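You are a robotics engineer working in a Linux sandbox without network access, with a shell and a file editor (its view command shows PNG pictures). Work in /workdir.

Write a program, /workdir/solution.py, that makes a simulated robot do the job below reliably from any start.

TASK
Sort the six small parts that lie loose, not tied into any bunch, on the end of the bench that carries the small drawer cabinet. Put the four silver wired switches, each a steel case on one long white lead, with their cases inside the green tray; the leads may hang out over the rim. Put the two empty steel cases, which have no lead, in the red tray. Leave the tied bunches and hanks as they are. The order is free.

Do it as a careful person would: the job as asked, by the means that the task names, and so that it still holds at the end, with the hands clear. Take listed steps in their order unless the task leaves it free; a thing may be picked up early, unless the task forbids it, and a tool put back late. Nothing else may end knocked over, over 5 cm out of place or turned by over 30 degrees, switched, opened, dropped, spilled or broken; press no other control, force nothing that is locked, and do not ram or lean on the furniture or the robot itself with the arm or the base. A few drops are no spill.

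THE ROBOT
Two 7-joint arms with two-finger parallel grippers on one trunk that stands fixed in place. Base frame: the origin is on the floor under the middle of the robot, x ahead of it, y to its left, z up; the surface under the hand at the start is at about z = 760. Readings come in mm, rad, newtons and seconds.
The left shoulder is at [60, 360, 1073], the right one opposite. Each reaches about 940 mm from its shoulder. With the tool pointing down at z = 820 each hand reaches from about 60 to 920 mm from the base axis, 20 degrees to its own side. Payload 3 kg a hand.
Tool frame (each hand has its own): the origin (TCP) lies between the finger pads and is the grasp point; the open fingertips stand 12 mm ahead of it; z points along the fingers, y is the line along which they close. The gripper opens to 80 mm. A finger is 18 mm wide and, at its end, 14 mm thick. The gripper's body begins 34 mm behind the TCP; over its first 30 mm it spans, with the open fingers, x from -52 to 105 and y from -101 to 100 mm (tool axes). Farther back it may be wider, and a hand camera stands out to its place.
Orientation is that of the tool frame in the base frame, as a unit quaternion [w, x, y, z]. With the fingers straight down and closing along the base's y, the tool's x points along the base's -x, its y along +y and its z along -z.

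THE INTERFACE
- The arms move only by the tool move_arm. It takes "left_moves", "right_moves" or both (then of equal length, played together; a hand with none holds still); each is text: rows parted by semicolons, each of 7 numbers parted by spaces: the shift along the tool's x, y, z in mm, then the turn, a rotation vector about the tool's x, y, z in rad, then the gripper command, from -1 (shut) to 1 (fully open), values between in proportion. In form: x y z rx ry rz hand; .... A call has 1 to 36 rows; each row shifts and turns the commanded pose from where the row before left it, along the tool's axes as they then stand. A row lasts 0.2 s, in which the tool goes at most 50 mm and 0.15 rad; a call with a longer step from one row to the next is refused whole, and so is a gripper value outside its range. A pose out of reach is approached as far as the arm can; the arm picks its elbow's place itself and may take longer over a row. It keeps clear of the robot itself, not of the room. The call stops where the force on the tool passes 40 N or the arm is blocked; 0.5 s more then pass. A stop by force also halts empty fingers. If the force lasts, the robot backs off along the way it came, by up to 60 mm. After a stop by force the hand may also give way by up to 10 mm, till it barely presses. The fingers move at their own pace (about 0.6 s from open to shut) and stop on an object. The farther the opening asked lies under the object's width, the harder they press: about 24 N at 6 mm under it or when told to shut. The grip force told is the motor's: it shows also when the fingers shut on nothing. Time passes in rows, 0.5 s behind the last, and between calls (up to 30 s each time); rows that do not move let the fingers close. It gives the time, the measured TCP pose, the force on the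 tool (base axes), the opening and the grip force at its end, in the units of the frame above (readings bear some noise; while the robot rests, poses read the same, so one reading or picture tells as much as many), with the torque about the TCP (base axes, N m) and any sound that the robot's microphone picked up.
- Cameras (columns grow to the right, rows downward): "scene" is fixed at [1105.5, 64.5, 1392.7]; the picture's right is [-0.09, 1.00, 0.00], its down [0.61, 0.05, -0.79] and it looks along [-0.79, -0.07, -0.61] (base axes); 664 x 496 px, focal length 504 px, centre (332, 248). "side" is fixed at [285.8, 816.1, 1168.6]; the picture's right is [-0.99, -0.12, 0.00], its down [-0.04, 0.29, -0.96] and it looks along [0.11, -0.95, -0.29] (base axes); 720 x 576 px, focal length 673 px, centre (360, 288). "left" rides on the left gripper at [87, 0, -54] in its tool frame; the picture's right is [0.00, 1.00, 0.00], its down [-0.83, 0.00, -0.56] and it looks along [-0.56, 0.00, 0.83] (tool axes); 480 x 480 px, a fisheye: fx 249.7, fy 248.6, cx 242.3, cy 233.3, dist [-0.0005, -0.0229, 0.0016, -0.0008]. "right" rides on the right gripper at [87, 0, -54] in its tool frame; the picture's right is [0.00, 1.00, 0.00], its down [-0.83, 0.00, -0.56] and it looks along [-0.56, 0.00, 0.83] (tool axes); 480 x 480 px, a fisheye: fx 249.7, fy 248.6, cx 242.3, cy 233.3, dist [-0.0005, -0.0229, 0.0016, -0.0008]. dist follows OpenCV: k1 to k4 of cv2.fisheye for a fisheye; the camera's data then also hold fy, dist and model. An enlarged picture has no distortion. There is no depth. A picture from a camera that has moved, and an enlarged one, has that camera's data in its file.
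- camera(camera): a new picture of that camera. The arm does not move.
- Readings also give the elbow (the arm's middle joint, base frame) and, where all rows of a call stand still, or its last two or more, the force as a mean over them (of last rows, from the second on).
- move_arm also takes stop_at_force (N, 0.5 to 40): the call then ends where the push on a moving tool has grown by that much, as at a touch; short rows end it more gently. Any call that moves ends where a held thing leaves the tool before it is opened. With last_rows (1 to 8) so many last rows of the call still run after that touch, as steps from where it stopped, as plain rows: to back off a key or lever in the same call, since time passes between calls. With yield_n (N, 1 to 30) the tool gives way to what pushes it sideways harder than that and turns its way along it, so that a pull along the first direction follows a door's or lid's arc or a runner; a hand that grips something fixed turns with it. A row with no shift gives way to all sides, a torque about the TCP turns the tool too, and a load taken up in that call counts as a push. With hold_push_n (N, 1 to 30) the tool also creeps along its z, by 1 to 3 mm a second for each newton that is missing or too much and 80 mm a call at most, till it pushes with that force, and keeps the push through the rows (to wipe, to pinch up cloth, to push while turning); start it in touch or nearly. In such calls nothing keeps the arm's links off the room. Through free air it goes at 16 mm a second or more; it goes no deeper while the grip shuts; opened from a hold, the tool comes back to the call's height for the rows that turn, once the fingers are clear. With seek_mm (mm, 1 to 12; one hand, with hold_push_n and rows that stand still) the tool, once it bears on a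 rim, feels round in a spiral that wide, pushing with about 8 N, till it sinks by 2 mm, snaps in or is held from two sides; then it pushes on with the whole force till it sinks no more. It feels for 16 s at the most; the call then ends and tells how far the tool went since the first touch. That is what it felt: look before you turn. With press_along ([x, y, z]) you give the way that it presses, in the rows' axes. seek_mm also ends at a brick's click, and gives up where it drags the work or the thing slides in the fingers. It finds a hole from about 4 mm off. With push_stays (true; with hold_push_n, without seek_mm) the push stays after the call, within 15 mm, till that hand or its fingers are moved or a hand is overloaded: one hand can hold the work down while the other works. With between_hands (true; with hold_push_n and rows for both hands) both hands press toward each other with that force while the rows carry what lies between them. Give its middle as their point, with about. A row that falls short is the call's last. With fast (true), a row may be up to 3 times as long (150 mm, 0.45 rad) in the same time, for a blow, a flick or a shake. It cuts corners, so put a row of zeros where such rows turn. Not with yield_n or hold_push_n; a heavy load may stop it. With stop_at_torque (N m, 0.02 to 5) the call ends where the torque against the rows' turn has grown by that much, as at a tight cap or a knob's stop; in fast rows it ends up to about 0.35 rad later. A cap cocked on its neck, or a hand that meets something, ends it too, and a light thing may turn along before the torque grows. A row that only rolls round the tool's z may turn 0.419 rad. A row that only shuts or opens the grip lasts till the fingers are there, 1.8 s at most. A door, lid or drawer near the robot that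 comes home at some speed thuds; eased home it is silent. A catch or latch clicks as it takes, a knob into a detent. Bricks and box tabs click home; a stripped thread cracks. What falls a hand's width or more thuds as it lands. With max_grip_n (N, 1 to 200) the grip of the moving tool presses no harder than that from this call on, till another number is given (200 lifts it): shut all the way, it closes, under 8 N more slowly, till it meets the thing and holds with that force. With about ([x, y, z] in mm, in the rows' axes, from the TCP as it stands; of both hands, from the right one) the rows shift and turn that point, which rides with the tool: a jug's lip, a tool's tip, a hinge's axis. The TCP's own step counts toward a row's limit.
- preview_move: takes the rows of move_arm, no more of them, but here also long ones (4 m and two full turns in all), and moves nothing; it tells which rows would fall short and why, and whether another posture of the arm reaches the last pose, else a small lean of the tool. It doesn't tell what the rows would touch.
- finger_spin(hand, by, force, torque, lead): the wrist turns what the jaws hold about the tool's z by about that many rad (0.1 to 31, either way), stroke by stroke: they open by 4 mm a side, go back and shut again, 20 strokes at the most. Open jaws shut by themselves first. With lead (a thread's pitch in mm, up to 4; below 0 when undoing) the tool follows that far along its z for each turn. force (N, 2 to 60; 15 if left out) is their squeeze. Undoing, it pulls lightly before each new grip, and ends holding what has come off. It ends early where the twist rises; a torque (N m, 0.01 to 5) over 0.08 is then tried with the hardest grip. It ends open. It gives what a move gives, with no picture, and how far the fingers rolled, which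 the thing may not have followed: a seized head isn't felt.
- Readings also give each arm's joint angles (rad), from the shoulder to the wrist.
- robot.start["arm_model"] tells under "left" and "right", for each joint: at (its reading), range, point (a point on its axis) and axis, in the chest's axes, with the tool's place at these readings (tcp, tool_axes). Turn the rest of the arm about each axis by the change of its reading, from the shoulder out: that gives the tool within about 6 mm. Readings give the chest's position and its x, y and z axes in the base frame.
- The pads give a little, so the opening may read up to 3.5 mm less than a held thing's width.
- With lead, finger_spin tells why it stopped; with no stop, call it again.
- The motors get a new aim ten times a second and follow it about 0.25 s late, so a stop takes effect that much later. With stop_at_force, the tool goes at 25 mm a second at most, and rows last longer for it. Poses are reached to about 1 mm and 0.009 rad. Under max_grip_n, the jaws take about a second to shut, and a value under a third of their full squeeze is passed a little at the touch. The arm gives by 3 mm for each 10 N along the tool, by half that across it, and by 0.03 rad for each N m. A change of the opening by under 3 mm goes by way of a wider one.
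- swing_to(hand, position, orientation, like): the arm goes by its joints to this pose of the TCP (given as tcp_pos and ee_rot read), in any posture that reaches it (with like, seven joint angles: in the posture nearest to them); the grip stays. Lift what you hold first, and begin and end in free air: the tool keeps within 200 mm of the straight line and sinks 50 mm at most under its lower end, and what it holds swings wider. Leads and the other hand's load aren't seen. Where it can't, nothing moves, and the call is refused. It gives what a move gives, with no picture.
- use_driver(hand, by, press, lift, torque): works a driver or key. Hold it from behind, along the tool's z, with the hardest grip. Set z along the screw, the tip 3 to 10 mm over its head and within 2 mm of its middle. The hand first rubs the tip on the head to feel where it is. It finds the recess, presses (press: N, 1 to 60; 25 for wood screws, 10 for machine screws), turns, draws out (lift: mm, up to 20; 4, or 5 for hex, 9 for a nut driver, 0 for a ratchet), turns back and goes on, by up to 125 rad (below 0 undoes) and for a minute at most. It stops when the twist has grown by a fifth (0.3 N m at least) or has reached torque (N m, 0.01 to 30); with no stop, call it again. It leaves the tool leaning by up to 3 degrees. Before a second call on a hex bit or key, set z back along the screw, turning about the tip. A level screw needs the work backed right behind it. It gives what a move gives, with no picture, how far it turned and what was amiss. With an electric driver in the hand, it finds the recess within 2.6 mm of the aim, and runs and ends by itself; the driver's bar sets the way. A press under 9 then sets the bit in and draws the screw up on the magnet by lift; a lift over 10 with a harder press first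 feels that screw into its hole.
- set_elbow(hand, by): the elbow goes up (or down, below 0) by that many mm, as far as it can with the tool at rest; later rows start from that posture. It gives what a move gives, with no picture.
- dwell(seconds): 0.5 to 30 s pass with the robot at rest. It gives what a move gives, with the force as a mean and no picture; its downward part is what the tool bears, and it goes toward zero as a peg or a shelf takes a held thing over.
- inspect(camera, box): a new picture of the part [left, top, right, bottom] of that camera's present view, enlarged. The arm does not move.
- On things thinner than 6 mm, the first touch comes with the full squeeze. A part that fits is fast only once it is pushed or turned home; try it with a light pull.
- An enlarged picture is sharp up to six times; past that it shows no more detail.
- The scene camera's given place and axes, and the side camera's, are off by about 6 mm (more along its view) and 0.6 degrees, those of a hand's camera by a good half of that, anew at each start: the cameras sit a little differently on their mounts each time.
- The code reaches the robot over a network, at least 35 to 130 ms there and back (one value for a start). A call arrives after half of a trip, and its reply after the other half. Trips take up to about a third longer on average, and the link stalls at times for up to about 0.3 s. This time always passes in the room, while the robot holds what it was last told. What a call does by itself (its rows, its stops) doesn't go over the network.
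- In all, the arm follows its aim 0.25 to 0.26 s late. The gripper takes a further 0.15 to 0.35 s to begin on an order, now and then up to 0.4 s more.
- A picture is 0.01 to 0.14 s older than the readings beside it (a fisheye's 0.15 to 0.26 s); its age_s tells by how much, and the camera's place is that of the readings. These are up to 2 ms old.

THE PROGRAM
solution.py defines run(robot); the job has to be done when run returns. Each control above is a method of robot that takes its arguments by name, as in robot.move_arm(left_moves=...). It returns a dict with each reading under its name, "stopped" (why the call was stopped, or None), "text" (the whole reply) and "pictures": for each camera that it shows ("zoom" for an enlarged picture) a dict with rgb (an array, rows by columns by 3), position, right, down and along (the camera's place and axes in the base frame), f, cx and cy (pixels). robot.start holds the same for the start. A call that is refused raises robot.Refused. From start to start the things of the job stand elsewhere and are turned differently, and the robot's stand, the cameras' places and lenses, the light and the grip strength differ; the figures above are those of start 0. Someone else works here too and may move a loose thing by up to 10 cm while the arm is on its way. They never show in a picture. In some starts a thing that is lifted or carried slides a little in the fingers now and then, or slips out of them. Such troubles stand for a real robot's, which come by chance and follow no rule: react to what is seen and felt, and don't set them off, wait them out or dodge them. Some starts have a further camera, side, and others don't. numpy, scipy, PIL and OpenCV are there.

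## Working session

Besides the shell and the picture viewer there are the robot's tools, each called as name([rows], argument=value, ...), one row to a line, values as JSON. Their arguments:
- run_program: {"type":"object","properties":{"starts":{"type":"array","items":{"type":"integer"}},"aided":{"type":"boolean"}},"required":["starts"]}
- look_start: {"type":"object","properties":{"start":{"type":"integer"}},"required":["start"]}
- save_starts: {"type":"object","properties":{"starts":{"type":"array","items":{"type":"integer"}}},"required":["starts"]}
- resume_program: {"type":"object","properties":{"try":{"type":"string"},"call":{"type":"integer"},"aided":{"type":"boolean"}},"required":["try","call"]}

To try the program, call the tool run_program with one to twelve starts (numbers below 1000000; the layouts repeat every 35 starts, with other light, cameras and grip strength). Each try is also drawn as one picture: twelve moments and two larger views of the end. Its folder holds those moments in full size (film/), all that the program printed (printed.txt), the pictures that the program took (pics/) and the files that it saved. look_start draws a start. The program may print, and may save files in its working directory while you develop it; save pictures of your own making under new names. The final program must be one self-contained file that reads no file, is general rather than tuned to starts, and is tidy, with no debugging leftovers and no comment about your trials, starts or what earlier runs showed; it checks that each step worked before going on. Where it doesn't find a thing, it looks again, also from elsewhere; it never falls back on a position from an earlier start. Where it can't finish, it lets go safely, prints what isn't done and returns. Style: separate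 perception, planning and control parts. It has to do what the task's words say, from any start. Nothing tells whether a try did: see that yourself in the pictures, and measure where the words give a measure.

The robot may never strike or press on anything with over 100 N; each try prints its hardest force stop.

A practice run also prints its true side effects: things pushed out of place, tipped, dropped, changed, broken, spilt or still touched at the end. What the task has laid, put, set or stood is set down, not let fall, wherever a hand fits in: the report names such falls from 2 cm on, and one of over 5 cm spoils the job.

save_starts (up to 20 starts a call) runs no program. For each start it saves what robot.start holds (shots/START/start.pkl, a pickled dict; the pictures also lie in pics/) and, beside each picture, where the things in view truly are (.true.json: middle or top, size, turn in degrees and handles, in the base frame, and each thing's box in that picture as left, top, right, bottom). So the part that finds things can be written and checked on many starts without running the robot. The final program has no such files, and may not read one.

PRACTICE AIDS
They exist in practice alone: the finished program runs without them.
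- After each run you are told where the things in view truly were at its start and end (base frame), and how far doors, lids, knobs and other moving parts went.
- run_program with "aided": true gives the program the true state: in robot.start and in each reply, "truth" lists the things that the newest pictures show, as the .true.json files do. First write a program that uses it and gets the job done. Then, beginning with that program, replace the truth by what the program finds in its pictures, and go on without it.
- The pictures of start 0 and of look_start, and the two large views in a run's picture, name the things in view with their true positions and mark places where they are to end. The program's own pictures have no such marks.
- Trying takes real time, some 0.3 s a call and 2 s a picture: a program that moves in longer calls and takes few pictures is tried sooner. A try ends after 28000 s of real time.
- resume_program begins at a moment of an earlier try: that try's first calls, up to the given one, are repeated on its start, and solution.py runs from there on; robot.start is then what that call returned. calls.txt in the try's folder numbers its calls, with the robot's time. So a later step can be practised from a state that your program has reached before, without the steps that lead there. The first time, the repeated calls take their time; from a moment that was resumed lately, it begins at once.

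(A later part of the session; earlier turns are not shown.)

run_program(starts=[16,17,18,19,35,36,40,41], aided=true)

```text
start 16: the program ran to its end; ended at 360 s after 234 calls; force stops 0; side effects: none; picture: runs/016_start16/film.png
truly, at the start (base frame, mm): steel case middle [586.0, -7.0, 764.0], turned -133.0 degrees; red parts tray top [268.0, -133.0, 763.0], turned -1.0 degrees; steel case middle [629.0, -155.0, 764.0], turned -142.0 degrees; wired switch middle [422.0, -58.0, 764.0], turned 82.0 degrees; green parts tray top [347.0, 87.0, 763.0], turned -163.0 degrees; wired switch middle [515.0, -82.0, 764.0], turned 172.0 degrees; wired switch middle [503.0, 56.0, 764.0], turned 75.0 degrees; wired switch middle [294.0, -37.0, 764.0], turned -55.0 degrees; switch lead middle [425.0, 70.0, 794.0]; switch lead middle [527.0, -270.0, 772.0]; long switch bunch middle [607.0, -393.0, 780.0], turned -90.0 degrees; parts tray middle [347.0, 87.0, 780.0], turned -163.0 degrees; switch lead middle [393.0, -179.0, 768.0]; switch lead middle [462.0, -67.0, 763.0]; long switch bunch middle [599.0, -499.0, 779.0], turned -90.0 degrees; long switch bunch middle [704.0, -458.0, 786.0], turned -90.0 degrees
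truly, at the end (base frame, mm): steel case middle [257.0, -106.0, 768.0], turned 180.0 degrees; red parts tray top [268.0, -133.0, 763.0], turned -1.0 degrees; steel case middle [280.0, -160.0, 768.0], turned 179.0 degrees; wired switch middle [379.0, 101.0, 774.0], turned 132.0 degrees; green parts tray top [347.0, 87.0, 763.0], turned -163.0 degrees; wired switch middle [301.0, 64.0, 768.0], turned -62.0 degrees; wired switch middle [325.0, 105.0, 771.0], turned -168.0 degrees; wired switch middle [351.0, 93.0, 771.0], turned -85.0 degrees; parts tray middle [268.0, -133.0, 780.0], turned -1.0 degrees; green cord middle [417.0, -720.0, 810.0]; long switch bunch middle [574.0, -582.0, 777.0], turned -90.0 degrees; long switch bunch middle [599.0, -499.0, 779.0], turned -90.0 degrees; white sleeve bunch middle [439.0, -746.0, 817.0], turned -76.0 degrees; switch lead middle [488.0, 9.0, 780.0]; long switch bunch middle [607.0, -393.0, 780.0], turned -90.0 degrees; green cord middle [530.0, -690.0, 777.0]
Done: 4 of 4 wired switches were set down in the green tray, and 4 cases show there.
Done: 2 of 2 empty cases were set down in the red tray, and 2 cases show there.

start 17: the program ran to its end; ended at 470 s after 294 calls; force stops 0; side effects: none; picture: runs/016_start17/film.png
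truly, at the start (base frame, mm): steel case middle [642.0, 67.0, 764.0], turned 174.0 degrees; red parts tray top [358.0, -34.0, 763.0], turned 8.0 degrees; steel case middle [404.0, -146.0, 764.0], turned 84.0 degrees; wired switch middle [492.0, 231.0, 764.0], turned 153.0 degrees; green parts tray top [289.0, 208.0, 763.0], turned 129.0 degrees; wired switch middle [534.0, 254.0, 764.0], turned -137.0 degrees; wired switch middle [517.0, 25.0, 764.0], turned 32.0 degrees; wired switch middle [460.0, 136.0, 766.0], turned -83.0 degrees; long switch bunch middle [607.0, -293.0, 780.0], turned -90.0 degrees; switch lead middle [487.0, 50.0, 763.0]; parts tray middle [358.0, -34.0, 780.0], turned 8.0 degrees; switch lead middle [550.0, 80.0, 763.0]; thin green wire hank middle [721.0, -238.0, 772.0], turned -90.0 degrees; switch lead middle [631.0, 167.0, 771.0]; switch lead middle [621.0, 97.0, 765.0]; long switch bunch middle [704.0, -358.0, 786.0], turned -90.0 degrees
truly, at the end (base frame, mm): steel case middle [371.0, -7.0, 768.0], turned -174.0 degrees; red parts tray top [359.0, -34.0, 763.0], turned 8.0 degrees; steel case middle [352.0, -63.0, 768.0], turned 7.0 degrees; wired switch middle [275.0, 247.0, 769.0], turned 176.0 degrees; green parts tray top [289.0, 209.0, 763.0], turned 129.0 degrees; wired switch middle [278.0, 225.0, 776.0], turned -89.0 degrees; wired switch middle [252.0, 203.0, 768.0], turned -49.0 degrees; wired switch middle [306.0, 183.0, 773.0], turned -174.0 degrees; green cord middle [417.0, -620.0, 810.0]; white sleeve bunch middle [439.0, -646.0, 817.0], turned -76.0 degrees; parts tray middle [359.0, -34.0, 780.0], turned 8.0 degrees; switch lead middle [362.0, 102.0, 786.0]; switch lead middle [346.0, 114.0, 792.0]; switch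 lead middle [420.0, 125.0, 783.0]; long switch bunch middle [574.0, -482.0, 777.0], turned -90.0 degrees; green cord middle [530.0, -590.0, 777.0]
truly, parts that move: third third small parts cabinet drawer slides from 0 (shut) to 125 (open) mm: 0 at the start, 0 to 0 on the way, 0 at the end
Done: 4 of 4 wired switches were set down in the green tray, and 3 cases show there.
Done: 2 of 2 empty cases were set down in the red tray, and 2 cases show there.

start 18: the program ran to its end; ended at 458 s after 297 calls; force stops 0; side effects: none; picture: runs/016_start18/film.png
truly, at the start (base frame, mm): steel case middle [428.0, -144.0, 764.0], turned 92.0 degrees; red parts tray top [322.0, -107.0, 763.0], turned 69.0 degrees; steel case middle [813.0, -139.0, 764.0], turned 41.0 degrees; wired switch middle [506.0, -26.0, 764.0], turned -6.0 degrees; green parts tray top [327.0, 107.0, 763.0], turned -66.0 degrees; wired switch middle [572.0, 143.0, 764.0], turned 172.0 degrees; wired switch middle [453.0, 170.0, 764.0], turned -132.0 degrees; wired switch middle [438.0, 67.0, 766.0], turned -177.0 degrees; switch lead middle [457.0, -106.0, 774.0]; switch lead middle [446.0, -56.0, 762.0]; switch lead middle [550.0, -44.0, 763.0]; switch lead middle [491.0, -3.0, 763.0]; parts tray middle [322.0, -107.0, 780.0], turned 69.0 degrees; parts tray middle [327.0, 107.0, 780.0], turned -66.0 degrees; long switch bunch middle [607.0, -393.0, 780.0], turned -90.0 degrees; thin green wire hank middle [721.0, -338.0, 772.0], turned -90.0 degrees
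truly, at the end (base frame, mm): steel case middle [341.0, -65.0, 768.0], turned 156.0 degrees; red parts tray top [322.0, -107.0, 763.0], turned 69.0 degrees; steel case middle [348.0, -123.0, 768.0], turned 68.0 degrees; wired switch middle [362.0, 107.0, 776.0], turned 110.0 degrees; green parts tray top [327.0, 107.0, 763.0], turned -66.0 degrees; wired switch middle [311.0, 162.0, 769.0], turned 167.0 degrees; wired switch middle [341.0, 66.0, 770.0], turned 45.0 degrees; wired switch middle [312.0, 132.0, 779.0], turned -112.0 degrees; switch lead middle [317.0, -20.0, 787.0]; switch lead middle [434.0, 14.0, 788.0]; parts tray middle [322.0, -107.0, 780.0], turned 69.0 degrees; switch lead middle [418.0, 50.0, 793.0]; green cord middle [417.0, -720.0, 810.0]; long switch bunch middle [574.0, -582.0, 777.0], turned -90.0 degrees; long switch bunch middle [599.0, -499.0, 779.0], turned -90.0 degrees; white sleeve bunch middle [439.0, -746.0, 817.0], turned -76.0 degrees
truly, parts that move: second right small parts cabinet drawer slides from 0 (shut) to 125 (open) mm: 0 at the start, 0 to 0 on the way, 0 at the end; third right small parts cabinet drawer slides from 0 (shut) to 125 (open) mm: 0 at the start, 0 to 0 on the way, 0 at the end; top right small parts cabinet drawer slides from 0 (shut) to 125 (open) mm: 0 at the start, 0 to 0 on the way, 0 at the end; bottom right small parts cabinet drawer slides from 0 (shut) to 125 (open) mm: 0 at the start, 0 to 0 on the way, 0 at the end; second third small parts cabinet drawer slides from 0 (shut) to 125 (open) mm: 0 at the start, 0 to 0 on the way, 0 at the end; third third small parts cabinet drawer slides from 0 (shut) to 125 (open) mm: 0 at the start, 0 to 0 on the way, 0 at the end; top third small parts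 cabinet drawer slides from 0 (shut) to 125 (open) mm: 0 at the start, 0 to 0 on the way, 0 at the end; bottom third small parts cabinet drawer slides from 0 (shut) to 125 (open) mm: 0 at the start, 0 to 0 on the way, 0 at the end
Done: 4 of 4 wired switches were set down in the green tray, and 3 cases show there.
Done: 2 of 2 empty cases were set down in the red tray, and 2 cases show there.

start 19: the program ran to its end; ended at 437 s after 243 calls; force stops 0; side effects: none; picture: runs/016_start19/film.png
truly, at the start (base frame, mm): steel case middle [700.0, -126.0, 764.0], turned 155.0 degrees; red parts tray top [301.0, 0.0, 763.0], turned 10.0 degrees; steel case middle [711.0, -68.0, 764.0], turned 145.0 degrees; wired switch middle [527.0, 192.0, 764.0], turned 114.0 degrees; green parts tray top [321.0, 191.0, 763.0], turned -143.0 degrees; wired switch middle [528.0, -42.0, 764.0], turned 155.0 degrees; wired switch middle [452.0, 202.0, 764.0], turned -101.0 degrees; wired switch middle [439.0, -15.0, 766.0], turned -77.0 degrees; switch lead middle [521.0, -227.0, 772.0]; thin green wire hank middle [721.0, -238.0, 772.0], turned -90.0 degrees; long switch bunch middle [607.0, -293.0, 780.0], turned -90.0 degrees; switch lead middle [607.0, 35.0, 771.0]; long switch bunch middle [704.0, -358.0, 786.0], turned -90.0 degrees; switch lead middle [504.0, 48.0, 764.0]; switch lead middle [487.0, 37.0, 763.0]; long switch bunch middle [599.0, -399.0, 779.0], turned -90.0 degrees
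truly, at the end (base frame, mm): steel case middle [284.0, 24.0, 768.0], turned -168.0 degrees; red parts tray top [301.0, 0.0, 763.0], turned 10.0 degrees; steel case middle [291.0, -30.0, 768.0], turned -168.0 degrees; wired switch middle [281.0, 208.0, 770.0], turned -147.0 degrees; green parts tray top [320.0, 190.0, 763.0], turned -143.0 degrees; wired switch middle [312.0, 194.0, 774.0], turned -107.0 degrees; wired switch middle [337.0, 156.0, 768.0], turned 31.0 degrees; wired switch middle [292.0, 131.0, 773.0], turned 151.0 degrees; green cord middle [417.0, -620.0, 810.0]; white sleeve bunch middle [439.0, -646.0, 817.0], turned -76.0 degrees; parts tray middle [301.0, 0.0, 780.0], turned 10.0 degrees; long switch bunch middle [574.0, -482.0, 777.0], turned -90.0 degrees; green cord middle [530.0, -590.0, 777.0]; long switch bunch middle [590.0, -592.0, 781.0], turned -90.0 degrees; switch lead middle [435.0, 203.0, 782.0]; parts tray middle [320.0, 190.0, 780.0], turned -143.0 degrees
truly, parts that move: third right small parts cabinet drawer slides from 0 (shut) to 125 (open) mm: 0 at the start, 0 to 0 on the way, 0 at the end; second right small parts cabinet drawer slides from 0 (shut) to 125 (open) mm: 0 at the start, 0 to 0 on the way, 0 at the end; bottom right small parts cabinet drawer slides from 0 (shut) to 125 (open) mm: 0 at the start, 0 to 0 on the way, 0 at the end
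Done: 4 of 4 wired switches were set down in the green tray, and 4 cases show there.
Done: 2 of 2 empty cases were set down in the red tray, and 2 cases show there.

start 35: the program ran to its end; ended at 448 s after 284 calls; force stops 0; side effects: none; picture: runs/016_start35/film.png
truly, at the start (base frame, mm): steel case middle [415.0, -118.0, 764.0], turned -118.0 degrees; red parts tray top [267.0, -118.0, 763.0], turned -116.0 degrees; steel case middle [731.0, -63.0, 764.0], turned 84.0 degrees; wired switch middle [406.0, -41.0, 764.0], turned 20.0 degrees; green parts tray top [260.0, 74.0, 763.0], turned 99.0 degrees; wired switch middle [548.0, -74.0, 764.0], turned 140.0 degrees; wired switch middle [437.0, 164.0, 764.0], turned 150.0 degrees; wired switch middle [507.0, 90.0, 766.0], turned 21.0 degrees; switch lead middle [523.0, -254.0, 771.0]; thin green wire hank middle [721.0, -338.0, 772.0], turned -90.0 degrees; long switch bunch middle [607.0, -393.0, 780.0], turned -90.0 degrees; long switch bunch middle [704.0, -458.0, 786.0], turned -90.0 degrees; switch lead middle [448.0, 226.0, 713.0]; switch lead middle [387.0, -137.0, 762.0]; long switch bunch middle [599.0, -499.0, 779.0], turned -90.0 degrees; switch lead middle [442.0, -14.0, 763.0]
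truly, at the end (base frame, mm): steel case middle [238.0, -114.0, 768.0], turned -113.0 degrees; red parts tray top [267.0, -118.0, 763.0], turned -116.0 degrees; steel case middle [296.0, -120.0, 768.0], turned 67.0 degrees; wired switch middle [267.0, 61.0, 770.0], turned 91.0 degrees; green parts tray top [260.0, 73.0, 763.0], turned 99.0 degrees; wired switch middle [257.0, 114.0, 778.0], turned -178.0 degrees; wired switch middle [259.0, 114.0, 770.0], turned 175.0 degrees; wired switch middle [238.0, 86.0, 770.0], turned -84.0 degrees; switch lead middle [330.0, -46.0, 791.0]; switch lead middle [356.0, -36.0, 788.0]; parts tray middle [267.0, -118.0, 780.0], turned -116.0 degrees; switch lead middle [349.0, 18.0, 787.0]; green cord middle [417.0, -720.0, 810.0]; long switch bunch middle [574.0, -582.0, 777.0], turned -90.0 degrees; long switch bunch middle [599.0, -499.0, 779.0], turned -90.0 degrees; white sleeve bunch middle [439.0, -746.0, 817.0], turned -76.0 degrees
truly, parts that move: second right small parts cabinet drawer slides from 0 (shut) to 125 (open) mm: 0 at the start, 0 to 0 on the way, 0 at the end; third right small parts cabinet drawer slides from 0 (shut) to 125 (open) mm: 0 at the start, 0 to 0 on the way, 0 at the end; second third small parts cabinet drawer slides from 0 (shut) to 125 (open) mm: 0 at the start, 0 to 0 on the way, 0 at the end; third third small parts cabinet drawer slides from 0 (shut) to 125 (open) mm: 0 at the start, 0 to 0 on the way, 0 at the end; top right small parts cabinet drawer slides from 0 (shut) to 125 (open) mm: 0 at the start, 0 to 0 on the way, 0 at the end; bottom right small parts cabinet drawer slides from 0 (shut) to 125 (open) mm: 0 at the start, 0 to 0 on the way, 0 at the end; bottom third small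 parts cabinet drawer slides from 0 (shut) to 125 (open) mm: 0 at the start, 0 to 0 on the way, 0 at the end; third second small parts cabinet drawer slides from 0 (shut) to 125 (open) mm: 0 at the start, 0 to 0 on the way, 0 at the end
Done: 4 of 4 wired switches were set down in the green tray, and 3 cases show there.
Done: 2 of 2 empty cases were set down in the red tray, and 2 cases show there.

start 36: the program ran to its end; ended at 384 s after 228 calls; force stops 0; side effects: none; picture: runs/016_start36/film.png
truly, at the start (base frame, mm): steel case middle [618.0, -22.0, 764.0], turned -158.0 degrees; red parts tray top [326.0, -103.0, 763.0], turned 26.0 degrees; steel case middle [493.0, -221.0, 764.0], turned -118.0 degrees; wired switch middle [564.0, 172.0, 764.0], turned 148.0 degrees; green parts tray top [301.0, 112.0, 763.0], turned -129.0 degrees; wired switch middle [570.0, 11.0, 764.0], turned -54.0 degrees; wired switch middle [559.0, -75.0, 764.0], turned -17.0 degrees; wired switch middle [484.0, -139.0, 764.0], turned 159.0 degrees; switch lead middle [433.0, -301.0, 800.0]; long switch bunch middle [607.0, -393.0, 780.0], turned -90.0 degrees; switch lead middle [574.0, -124.0, 765.0]; thin green wire hank middle [721.0, -338.0, 772.0], turned -90.0 degrees; long switch bunch middle [704.0, -458.0, 786.0], turned -90.0 degrees; long switch bunch middle [599.0, -499.0, 779.0], turned -90.0 degrees; switch lead middle [563.0, -5.0, 764.0]; parts tray middle [326.0, -103.0, 780.0], turned 26.0 degrees
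truly, at the end (base frame, mm): steel case middle [327.0, -126.0, 768.0], turned 22.0 degrees; red parts tray top [326.0, -103.0, 763.0], turned 26.0 degrees; steel case middle [311.0, -87.0, 768.0], turned -157.0 degrees; wired switch middle [267.0, 119.0, 771.0], turned -143.0 degrees; green parts tray top [301.0, 112.0, 763.0], turned -129.0 degrees; wired switch middle [329.0, 107.0, 778.0], turned 42.0 degrees; wired switch middle [300.0, 122.0, 771.0], turned -56.0 degrees; wired switch middle [285.0, 70.0, 776.0], turned 176.0 degrees; parts tray middle [326.0, -103.0, 780.0], turned 26.0 degrees; green cord middle [417.0, -720.0, 810.0]; switch lead middle [425.0, 51.0, 783.0]; long switch bunch middle [574.0, -582.0, 777.0], turned -90.0 degrees; switch lead middle [428.0, 81.0, 782.0]; long switch bunch middle [599.0, -499.0, 779.0], turned -90.0 degrees; white sleeve bunch middle [439.0, -746.0, 817.0], turned -76.0 degrees; green cord middle [530.0, -690.0, 777.0]
truly, parts that move: third third small parts cabinet drawer slides from 0 (shut) to 125 (open) mm: 0 at the start, 0 to 0 on the way, 0 at the end
Done: 4 of 4 wired switches were set down in the green tray, and 4 cases show there.
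Done: 2 of 2 empty cases were set down in the red tray, and 2 cases show there.

start 40: the program ran to its end; ended at 384 s after 234 calls; force stops 0; side effects: none; picture: runs/016_start40/film.png
truly, at the start (base frame, mm): steel case middle [763.0, -122.0, 764.0], turned -58.0 degrees; red parts tray top [306.0, -108.0, 763.0], turned -52.0 degrees; steel case middle [493.0, -92.0, 764.0], turned -171.0 degrees; wired switch middle [561.0, 202.0, 764.0], turned -95.0 degrees; green parts tray top [333.0, 156.0, 763.0], turned 168.0 degrees; wired switch middle [499.0, 177.0, 764.0], turned -106.0 degrees; wired switch middle [366.0, 15.0, 764.0], turned -135.0 degrees; wired switch middle [301.0, 26.0, 766.0], turned -131.0 degrees; thin green wire hank middle [721.0, -288.0, 772.0], turned -90.0 degrees; long switch bunch middle [607.0, -343.0, 780.0], turned -90.0 degrees; switch lead middle [442.0, -152.0, 768.0]; long switch bunch middle [704.0, -408.0, 786.0], turned -90.0 degrees; switch lead middle [439.0, -81.0, 773.0]; switch lead middle [544.0, 28.0, 763.0]; long switch bunch middle [599.0, -449.0, 779.0], turned -90.0 degrees; switch lead middle [633.0, 74.0, 763.0]
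truly, at the end (base frame, mm): steel case middle [293.0, -135.0, 768.0], turned -53.0 degrees; red parts tray top [306.0, -108.0, 763.0], turned -52.0 degrees; steel case middle [326.0, -100.0, 768.0], turned 125.0 degrees; wired switch middle [309.0, 123.0, 770.0], turned -6.0 degrees; green parts tray top [333.0, 155.0, 763.0], turned 168.0 degrees; wired switch middle [377.0, 150.0, 774.0], turned 70.0 degrees; wired switch middle [342.0, 159.0, 770.0], turned -135.0 degrees; wired switch middle [314.0, 164.0, 769.0], turned -51.0 degrees; switch lead middle [396.0, -6.0, 792.0]; green cord middle [417.0, -670.0, 810.0]; parts tray middle [306.0, -108.0, 780.0], turned -52.0 degrees; white sleeve bunch middle [439.0, -696.0, 817.0], turned -76.0 degrees; long switch bunch middle [574.0, -532.0, 777.0], turned -90.0 degrees; green cord middle [530.0, -640.0, 777.0]; long switch bunch middle [599.0, -449.0, 779.0], turned -90.0 degrees; long switch bunch middle [590.0, -642.0, 781.0], turned -90.0 degrees
truly, parts that move: second right small parts cabinet drawer slides from 0 (shut) to 125 (open) mm: 0 at the start, 0 to 0 on the way, 0 at the end; third right small parts cabinet drawer slides from 0 (shut) to 125 (open) mm: 0 at the start, 0 to 0 on the way, 0 at the end; bottom right small parts cabinet drawer slides from 0 (shut) to 125 (open) mm: 0 at the start, 0 to 0 on the way, 0 at the end; second third small parts cabinet drawer slides from 0 (shut) to 125 (open) mm: 0 at the start, 0 to 0 on the way, 0 at the end; third third small parts cabinet drawer slides from 0 (shut) to 125 (open) mm: 0 at the start, 0 to 0 on the way, 0 at the end
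Done: 4 of 4 wired switches were set down in the green tray, and 4 cases show there.
Done: 2 of 2 empty cases were set down in the red tray, and 2 cases show there.

start 41: the program ran to its end; ended at 442 s after 302 calls; force stops 1, the hardest at 40 N; side effects: none; picture: runs/016_start41/film.png
truly, at the start (base frame, mm): steel case middle [524.0, 24.0, 764.0], turned 69.0 degrees; red parts tray top [277.0, -147.0, 763.0], turned -158.0 degrees; steel case middle [556.0, -162.0, 764.0], turned -140.0 degrees; wired switch middle [498.0, -31.0, 764.0], turned -137.0 degrees; green parts tray top [288.0, 51.0, 763.0], turned 110.0 degrees; wired switch middle [561.0, -43.0, 764.0], turned 178.0 degrees; wired switch middle [547.0, 126.0, 764.0], turned -116.0 degrees; wired switch middle [411.0, 128.0, 769.0], turned 17.0 degrees; switch lead middle [560.0, -231.0, 771.0]; thin green wire hank middle [721.0, -338.0, 772.0], turned -90.0 degrees; long switch bunch middle [607.0, -393.0, 780.0], turned -90.0 degrees; switch lead middle [538.0, -201.0, 772.0]; long switch bunch middle [704.0, -458.0, 786.0], turned -90.0 degrees; long switch bunch middle [599.0, -499.0, 779.0], turned -90.0 degrees; parts tray middle [288.0, 51.0, 780.0], turned 110.0 degrees; switch lead middle [596.0, -28.0, 766.0]
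truly, at the end (base frame, mm): steel case middle [299.0, -170.0, 768.0], turned 22.0 degrees; red parts tray top [277.0, -147.0, 763.0], turned -158.0 degrees; steel case middle [280.0, -119.0, 768.0], turned -158.0 degrees; wired switch middle [278.0, 82.0, 770.0], turned -114.0 degrees; green parts tray top [288.0, 50.0, 763.0], turned 110.0 degrees; wired switch middle [291.0, 50.0, 771.0], turned -119.0 degrees; wired switch middle [254.0, 27.0, 769.0], turned -78.0 degrees; wired switch middle [270.0, 25.0, 779.0], turned -67.0 degrees; switch lead middle [367.0, -62.0, 785.0]; switch lead middle [390.0, -61.0, 787.0]; parts tray middle [277.0, -147.0, 780.0], turned -158.0 degrees; switch lead middle [460.0, -17.0, 791.0]; green cord middle [417.0, -720.0, 810.0]; long switch bunch middle [574.0, -582.0, 777.0], turned -90.0 degrees; long switch bunch middle [599.0, -499.0, 779.0], turned -90.0 degrees; white sleeve bunch middle [439.0, -746.0, 817.0], turned -76.0 degrees
Looking again: the fingers did not shut on a case alone.
Done: 4 of 4 wired switches were set down in the green tray, and 3 cases show there.
Done: 2 of 2 empty cases were set down in the red tray, and 2 cases show there.
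```

```bash
cd /workdir; ls; wc -l src/*.py; cat runs/016_start41/dbg.txt | head -120
```

```text
build.sh
data
dev
pics
runs
shots
solution.py
src
start0
view
  140 src/a_head.py
  238 src/b_perc.py
  105 src/c_leads.py
  113 src/d_scene.py
  225 src/e_plan.py
  170 src/f_control.py
  227 src/g_job.py
   51 src/z_debug.py
 1269 total
   20   calibration left [ 0.1 -2.6] 12.3
   26 004 SURVEY r1.39[524,21]s(-0,-3,0d) g1.19[546,122]w(-1,-4,-2d) g0.99[412,126]w(1,-2,-3d) g0.93[499,-32]w(1,-1,2d) g0.90[560,-44]w(-1,-1,-1d) r0.86[555,-163]s(-1,-1,3d) | [290,49]g(2,-2,-1d) [279,-147]r(2,-0,-0d) 208 190
   26     truth s[524,24,764 t0] s[556,-162,764 t0] w[498,-31,764 t1] w[561,-43,764 t1] w[547,126,764 t0] w[411,128,769 t46]
   38 005 tray  | [287,51]g(-1,-0,-1d) 
   41 006 tray  | [276,-147]r(-1,0,0d) 
   41   costs [('r', [524.0, 21.0], 0.0), ('g', [546.0, 122.0], 2.21), ('g', [412.0, 126.0], 0.55), ('g', [499.0, -32.0], 0.8), ('g', [560.0, -44.0], 2.38), ('r', [555.0, -163.0], 11.5)]
   45   examine [522.3  25.1] [24. 19.] score 1.17 grain -0.52 clarity -0.00
   45 007 close r1.17[522,25]s(-2,1,0d) |  
   45   plan left red grasp 0.00 [522.35  25.08 773.    -0.37   0.     0.  ] 36 place -0.23 [ 297.75 -167.49  776.     -1.19    0.      0.  ]
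   55   picked [522.5   25.7  774.2   -0.37   0.    -0.  ] 23.0
   58 008 glance  | [276,-141]r(-1,6,0d) 
   65   placed [ 298.3  -168.3   779.2    -1.19    0.      0.  ] 23.0
   71 009 SURVEY g1.20[547,123]w(-0,-3,-2d) g0.97[412,125]w(1,-3,-0d) g0.96[499,-32]w(1,-1,2d) g0.88[560,-44]w(-1,-1,0d) r0.87[555,-162]s(-1,-0,3d) | [290,49]g(2,-2,-1d) [278,-147]r(1,-0,0d) 208 190
   71     truth s[299,-170,768 t0] s[556,-162,764 t0] w[498,-31,764 t1] w[561,-43,764 t1] w[547,126,764 t0] w[411,128,769 t46]
   81 010 tray  | [287,50]g(-1,-1,-1d) 
   85 011 tray r1.39[298,-170]s(-1,0,1d) | [276,-148]r(-1,-1,0d) 
   85   costs [('g', [547.0, 123.0], 1.51), ('g', [412.0, 125.0], 0.56), ('g', [499.0, -32.0], 0.8), ('g', [560.0, -44.0], 2.37), ('r', [555.0, -162.0], 15.0)]
   89   examine [409.6 129. ] [24. 19.] score 0.84 grain 1.84 clarity 0.76
   89 012 close g0.84[410,129]w(-1,1,-5d) |  
   89   plan left green grasp 0.00 [409.57 128.98 773.    -1.36   0.     0.  ] 36 place -0.27 [276.33  90.98 776.    -4.21   0.     0.  ]
  100    stop left [410.5  128.4  772.2   -1.35  -0.     0.  ] 32.9 stopped in row 1 (left hand): the force on the tool passed its limit at 40 N (the readings are from after the stop); the []
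  100   picked [410.5  128.4  772.2   -1.35  -0.     0.  ] 32.9
  101 SETBACK the fingers did not shut on a case alone
  105 013 SURVEY g1.18[497,-34]w(-1,-3,-1d) g1.16[546,121]w(-1,-5,1d) r0.91[554,-164]s(-2,-2,0d) g0.91[560,-46]w(-2,-3,2d) r0.77[412,125]w(1,-4,1d) | [290,48]g(2,-3,-1d) [278,-148]r(1,-1,0d) 208 190
  105     truth s[299,-170,768 t0] s[556,-162,764 t0] w[498,-31,764 t1] w[561,-43,764 t1] w[547,126,764 t0] w[411,129,770 t48]
  117 014 tray  | [287,50]g(-1,-1,-1d) 
  121 015 tray r1.40[298,-169]s(-1,1,1d) | [276,-147]r(-1,-0,0d) 
  121   costs [('g', [497.0, -34.0], 0.8), ('g', [546.0, 121.0], 2.2), ('r', [554.0, -164.0], 8.0), ('g', [560.0, -46.0], 3.09), ('r', [412.0, 125.0], 1.0)]
  125   examine [498.4 -30.1] [24. 19.] score 0.98 grain 1.94 clarity 1.28
  125 016 close g0.98[498,-30]w(0,1,-2d) |  
  125   plan left green grasp 0.00 [498.39 -30.12 773.    -0.86   0.     0.  ] 36 place -0.13 [282.27  74.06 776.    -0.57   0.     0.  ]
  136   picked [499.2  -28.3  773.4   -0.86  -0.     0.  ] 23.0
  144 017 glance  | [283,55]g(-5,4,-1d) 
  154   placed [282.    73.5  778.    -0.57  -0.    -0.  ] 22.7
  160 018 SURVEY g1.15[546,123]w(-1,-3,-1d) r1.07[557,-162]s(1,-0,3d) g0.89[560,-44]w(-1,-1,-1d) g0.86[412,126]w(1,-3,-1d) | [290,48]g(2,-3,-0d) [279,-147]r(2,-0,0d) 208 190
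  160     truth s[299,-170,768 t0] s[556,-162,764 t0] w[281,76,770 t17] w[561,-43,764 t1] w[547,126,764 t0] w[411,129,770 t48]
  170 019 tray r0.66[281,75]w(-0,-1,1d) | [287,50]g(-1,-1,-1d) 
  175 020 tray r1.42[298,-170]s(-1,0,1d) | [276,-148]r(-1,-1,0d) 
  175   costs [('g', [546.0, 123.0], 1.01), ('r', [557.0, -162.0], 10.0), ('g', [560.0, -44.0], 2.38), ('g', [412.0, 126.0], 1.56)]
  180   examine [545.5 127.4] [24. 19.] score 1.18 grain 1.88 clarity 1.27
  180 021 close g1.18[546,127]w(-1,1,1d) |  
  180   plan left green grasp 0.00 [545.53 127.43 773.    -0.45   0.     0.  ] 36 place 0.11 [267.81  24.14 776.     0.21   0.     0.  ]
  191   picked [546.8  128.1  772.7   -0.45  -0.     0.  ] 23.2
  199 022 glance  | [281,49]g(-7,-2,-1d) 
  209   placed [268.5   25.1  776.4    0.21  -0.     0.  ] 22.7
  216 023 SURVEY g1.11[556,-163]s(-0,-1,2d) g0.89[413,127]w(2,-2,1d) g0.88[560,-45]w(-1,-2,0d) | [290,48]g(2,-3,-1d) [279,-148]r(2,-1,0d) 208 190
  216     truth s[299,-170,768 t0] s[556,-162,764 t0] w[281,76,770 t16] w[561,-43,764 t1] w[266,26,771 t22] w[411,129,770 t48]
  226 024 tray r0.93[281,75]w(-0,-1,2d) r0.90[266,26]w(-0,0,-1d) | [287,50]g(-1,-1,-1d) 
  230 025 tray r1.40[298,-170]s(-1,-0,1d) | [277,-148]r(-0,-1,0d) 
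  230   costs [('g', [556.0, -163.0], 8.78), ('g', [413.0, 127.0], 1.56), ('g', [560.0, -45.0], 1.11)]
  234   examine [560.  -43.5] [24. 19.] score 0.88 grain 1.93 clarity 1.29
  234 026 close g0.88[560,-43]w(-1,-0,-1d) |  
  234   plan left green grasp 0.00 [559.99 -43.49 773.    -1.62   0.     0.  ] 36 place 3.28 [301.82  36.22 776.    -0.18   0.     0.  ]
  246   picked [560.9  -44.5  772.4   -1.62   0.     0.  ] 23.0
  255 027 glance  | [284,50]g(-4,-1,-1d) 
  265   placed [301.7   35.3  778.8   -0.18   0.     0.  ] 23.0
  272 028 SURVEY r1.31[555,-163]s(-1,-1,0d) g0.84[412,126]w(1,-3,0d) | [290,48]g(2,-3,-1d) [279,-148]r(2,-1,-0d) 208 190
  272     truth s[299,-170,768 t0] s[556,-162,764 t0] w[278,82,770 t12] w[286,40,778 t49] w[256,27,770 t13] w[411,129,770 t48]
  282 029 tray r1.02[256,27]w(0,-0,-1d) r0.65[285,42]w(-1,2,-83d) r0.62[278,81]w(-0,-1,2d) | [287,51]g(-1,-0,-1d) 
  286 030 tray r1.41[298,-170]s(-1,0,1d) | [276,-148]r(-1,-1,0d) 
  286   costs [('r', [555.0, -163.0], 0.0), ('g', [412.0, 126.0], 1.56)]
  289   examine [ 555.1 -162.5] [24. 19.] score 1.05 grain -0.79 clarity 0.00
  289 031 close r1.05[555,-162]s(-1,-0,2d) |  
  289   plan left red grasp 0.00 [ 555.08 -162.47  773.     -0.84    0.      0.  ] 36 place -0.23 [ 277.29 -118.36  776.     -1.19    0.      0.  ]
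  301   picked [ 555.2  -162.2   772.5    -0.84    0.      0.  ] 23.4
  304 032 glance  | [276,-141]r(-1,6,-0d) 
  310   placed [ 279.5  -119.2   777.6    -1.19    0.     -0.  ] 23.4
  316 033 SURVEY g0.86[412,126]w(1,-3,1d) | [290,48]g(2,-3,-0d) [278,-147]r(1,-0,-0d) 208 190
  316     truth s[299,-170,768 t0] s[280,-119,768 t0] w[278,82,770 t12] w[286,40,778 t49] w[256,27,770 t13] w[411,129,770 t48]
  325 034 tray r1.04[257,27]w(1,0,-1d) r0.94[278,81]w(0,-1,0d) r0.64[285,41]w(-1,1,15d) | [287,51]g(-1,-0,-1d) 
  330 035 tray r1.42[297,-170]s(-2,-0,1d) r1.28[279,-121]s(-1,-2,0d) | [276,-148]r(-1,-1,0d) 
  330   costs [('g', [412.0, 126.0], 1.56)]
  334   examine [410.  130.1] [24. 19.] score 1.04 grain 2.33 clarity 0.74
  334 036 close g1.04[410,130]w(-1,1,0d) |  
  334   plan left green grasp 0.00 [409.97 130.07 773.    -1.36   0.     0.  ] 36 place 3.88 [261.74  22.84 776.    -2.78   0.     0.  ]
  346   picked [409.1  131.1  772.8   -1.36  -0.     0.  ] 23.2
  354 037 glance  | [285,52]g(-3,1,-1d) 
  364   placed [262.1   22.8  783.8   -2.78  -0.     0.  ] 23.2
  372 038 SURVEY  | [290,48]g(2,-2,-0d) [279,-147]r(2,-0,0d) 208 190
  372     truth s[299,-170,768 t0] s[280,-119,768 t0] w[278,82,770 t12] w[291,50,771 t22] w[254,27,769 t11] w[270,25,779 t21]
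  382 039 tray r1.23[270,24]w(-0,-1,5d) r0.96[278,81]w(0,-1,2d) r0.58[291,51]w(-0,1,2d) | [287,50]g(-1,0,-1d) 
  386 040 tray r1.39[298,-170]s(-1,0,1d) r1.25[279,-120]s(-1,-1,0d) | [276,-148]r(-1,-1,0d) 
  390 041 SURVEY  | [290,47]g(2,-3,-1d) [278,-148]r(1,-1,0d) 208 190
  390     truth s[299,-170,768 t0] s[280,-119,768 t0] w[278,82,770 t12] w[291,50,771 t22] w[254,27,769 t11] w[270,25,779 t21]
  400 042 tray r1.21[270,24]w(-0,-1,4d) r0.95[278,81]w(0,-1,2d) r0.60[290,51]w(-1,1,0d) | [287,51]g(-1,1,-1d) 
  404 043 tray r1.39[298,-170]s(-1,0,-1d) r1.27[279,-120]s(-1,-1,-1d) | [277,-147]r(-0,-0,0d) 
  408 044 SURVEY  | [289,49]g(1,-1,-0d) [277,-147]r(0,-0,0d) 208 190
  408     truth s[299,-170,768 t0] s[280,-119,768 t0] w[278,82,770 t12] w[291,50,771 t22] w[254,27,769 t11] w[270,25,779 t21]
  418 045 tray r1.21[270,24]w(-0,-1,5d) r0.93[278,81]w(0,-1,0d) | [287,50]g(-1,0,-1d) 
  421 046 tray r1.42[298,-170]s(-1,0,1d) r1.24[279,-120]s(-1,-1,0d) | [277,-148]r(-0,-1,0d) 
  426 047 SURVEY  | [291,49]g(3,-1,-0d) [279,-146]r(2,1,0d) 208 190
  426     truth s[299,-170,768 t0] s[280,-119,768 t0] w[278,82,770 t12] w[291,50,771 t22] w[254,27,769 t11] w[270,25,779 t21]
  435 048 tray r1.22[270,24]w(0,-1,5d) r0.96[290,50]w(-1,-0,-1d) r0.95[279,81]w(1,-1,0d) | [287,51]g(-1,1,-1d) 
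  439 049 tray r1.38[298,-170]s(-1,0,1d) r1.22[279,-120]s(-1,-1,0d) | [277,-148]r(-0,-1,0d) 
```

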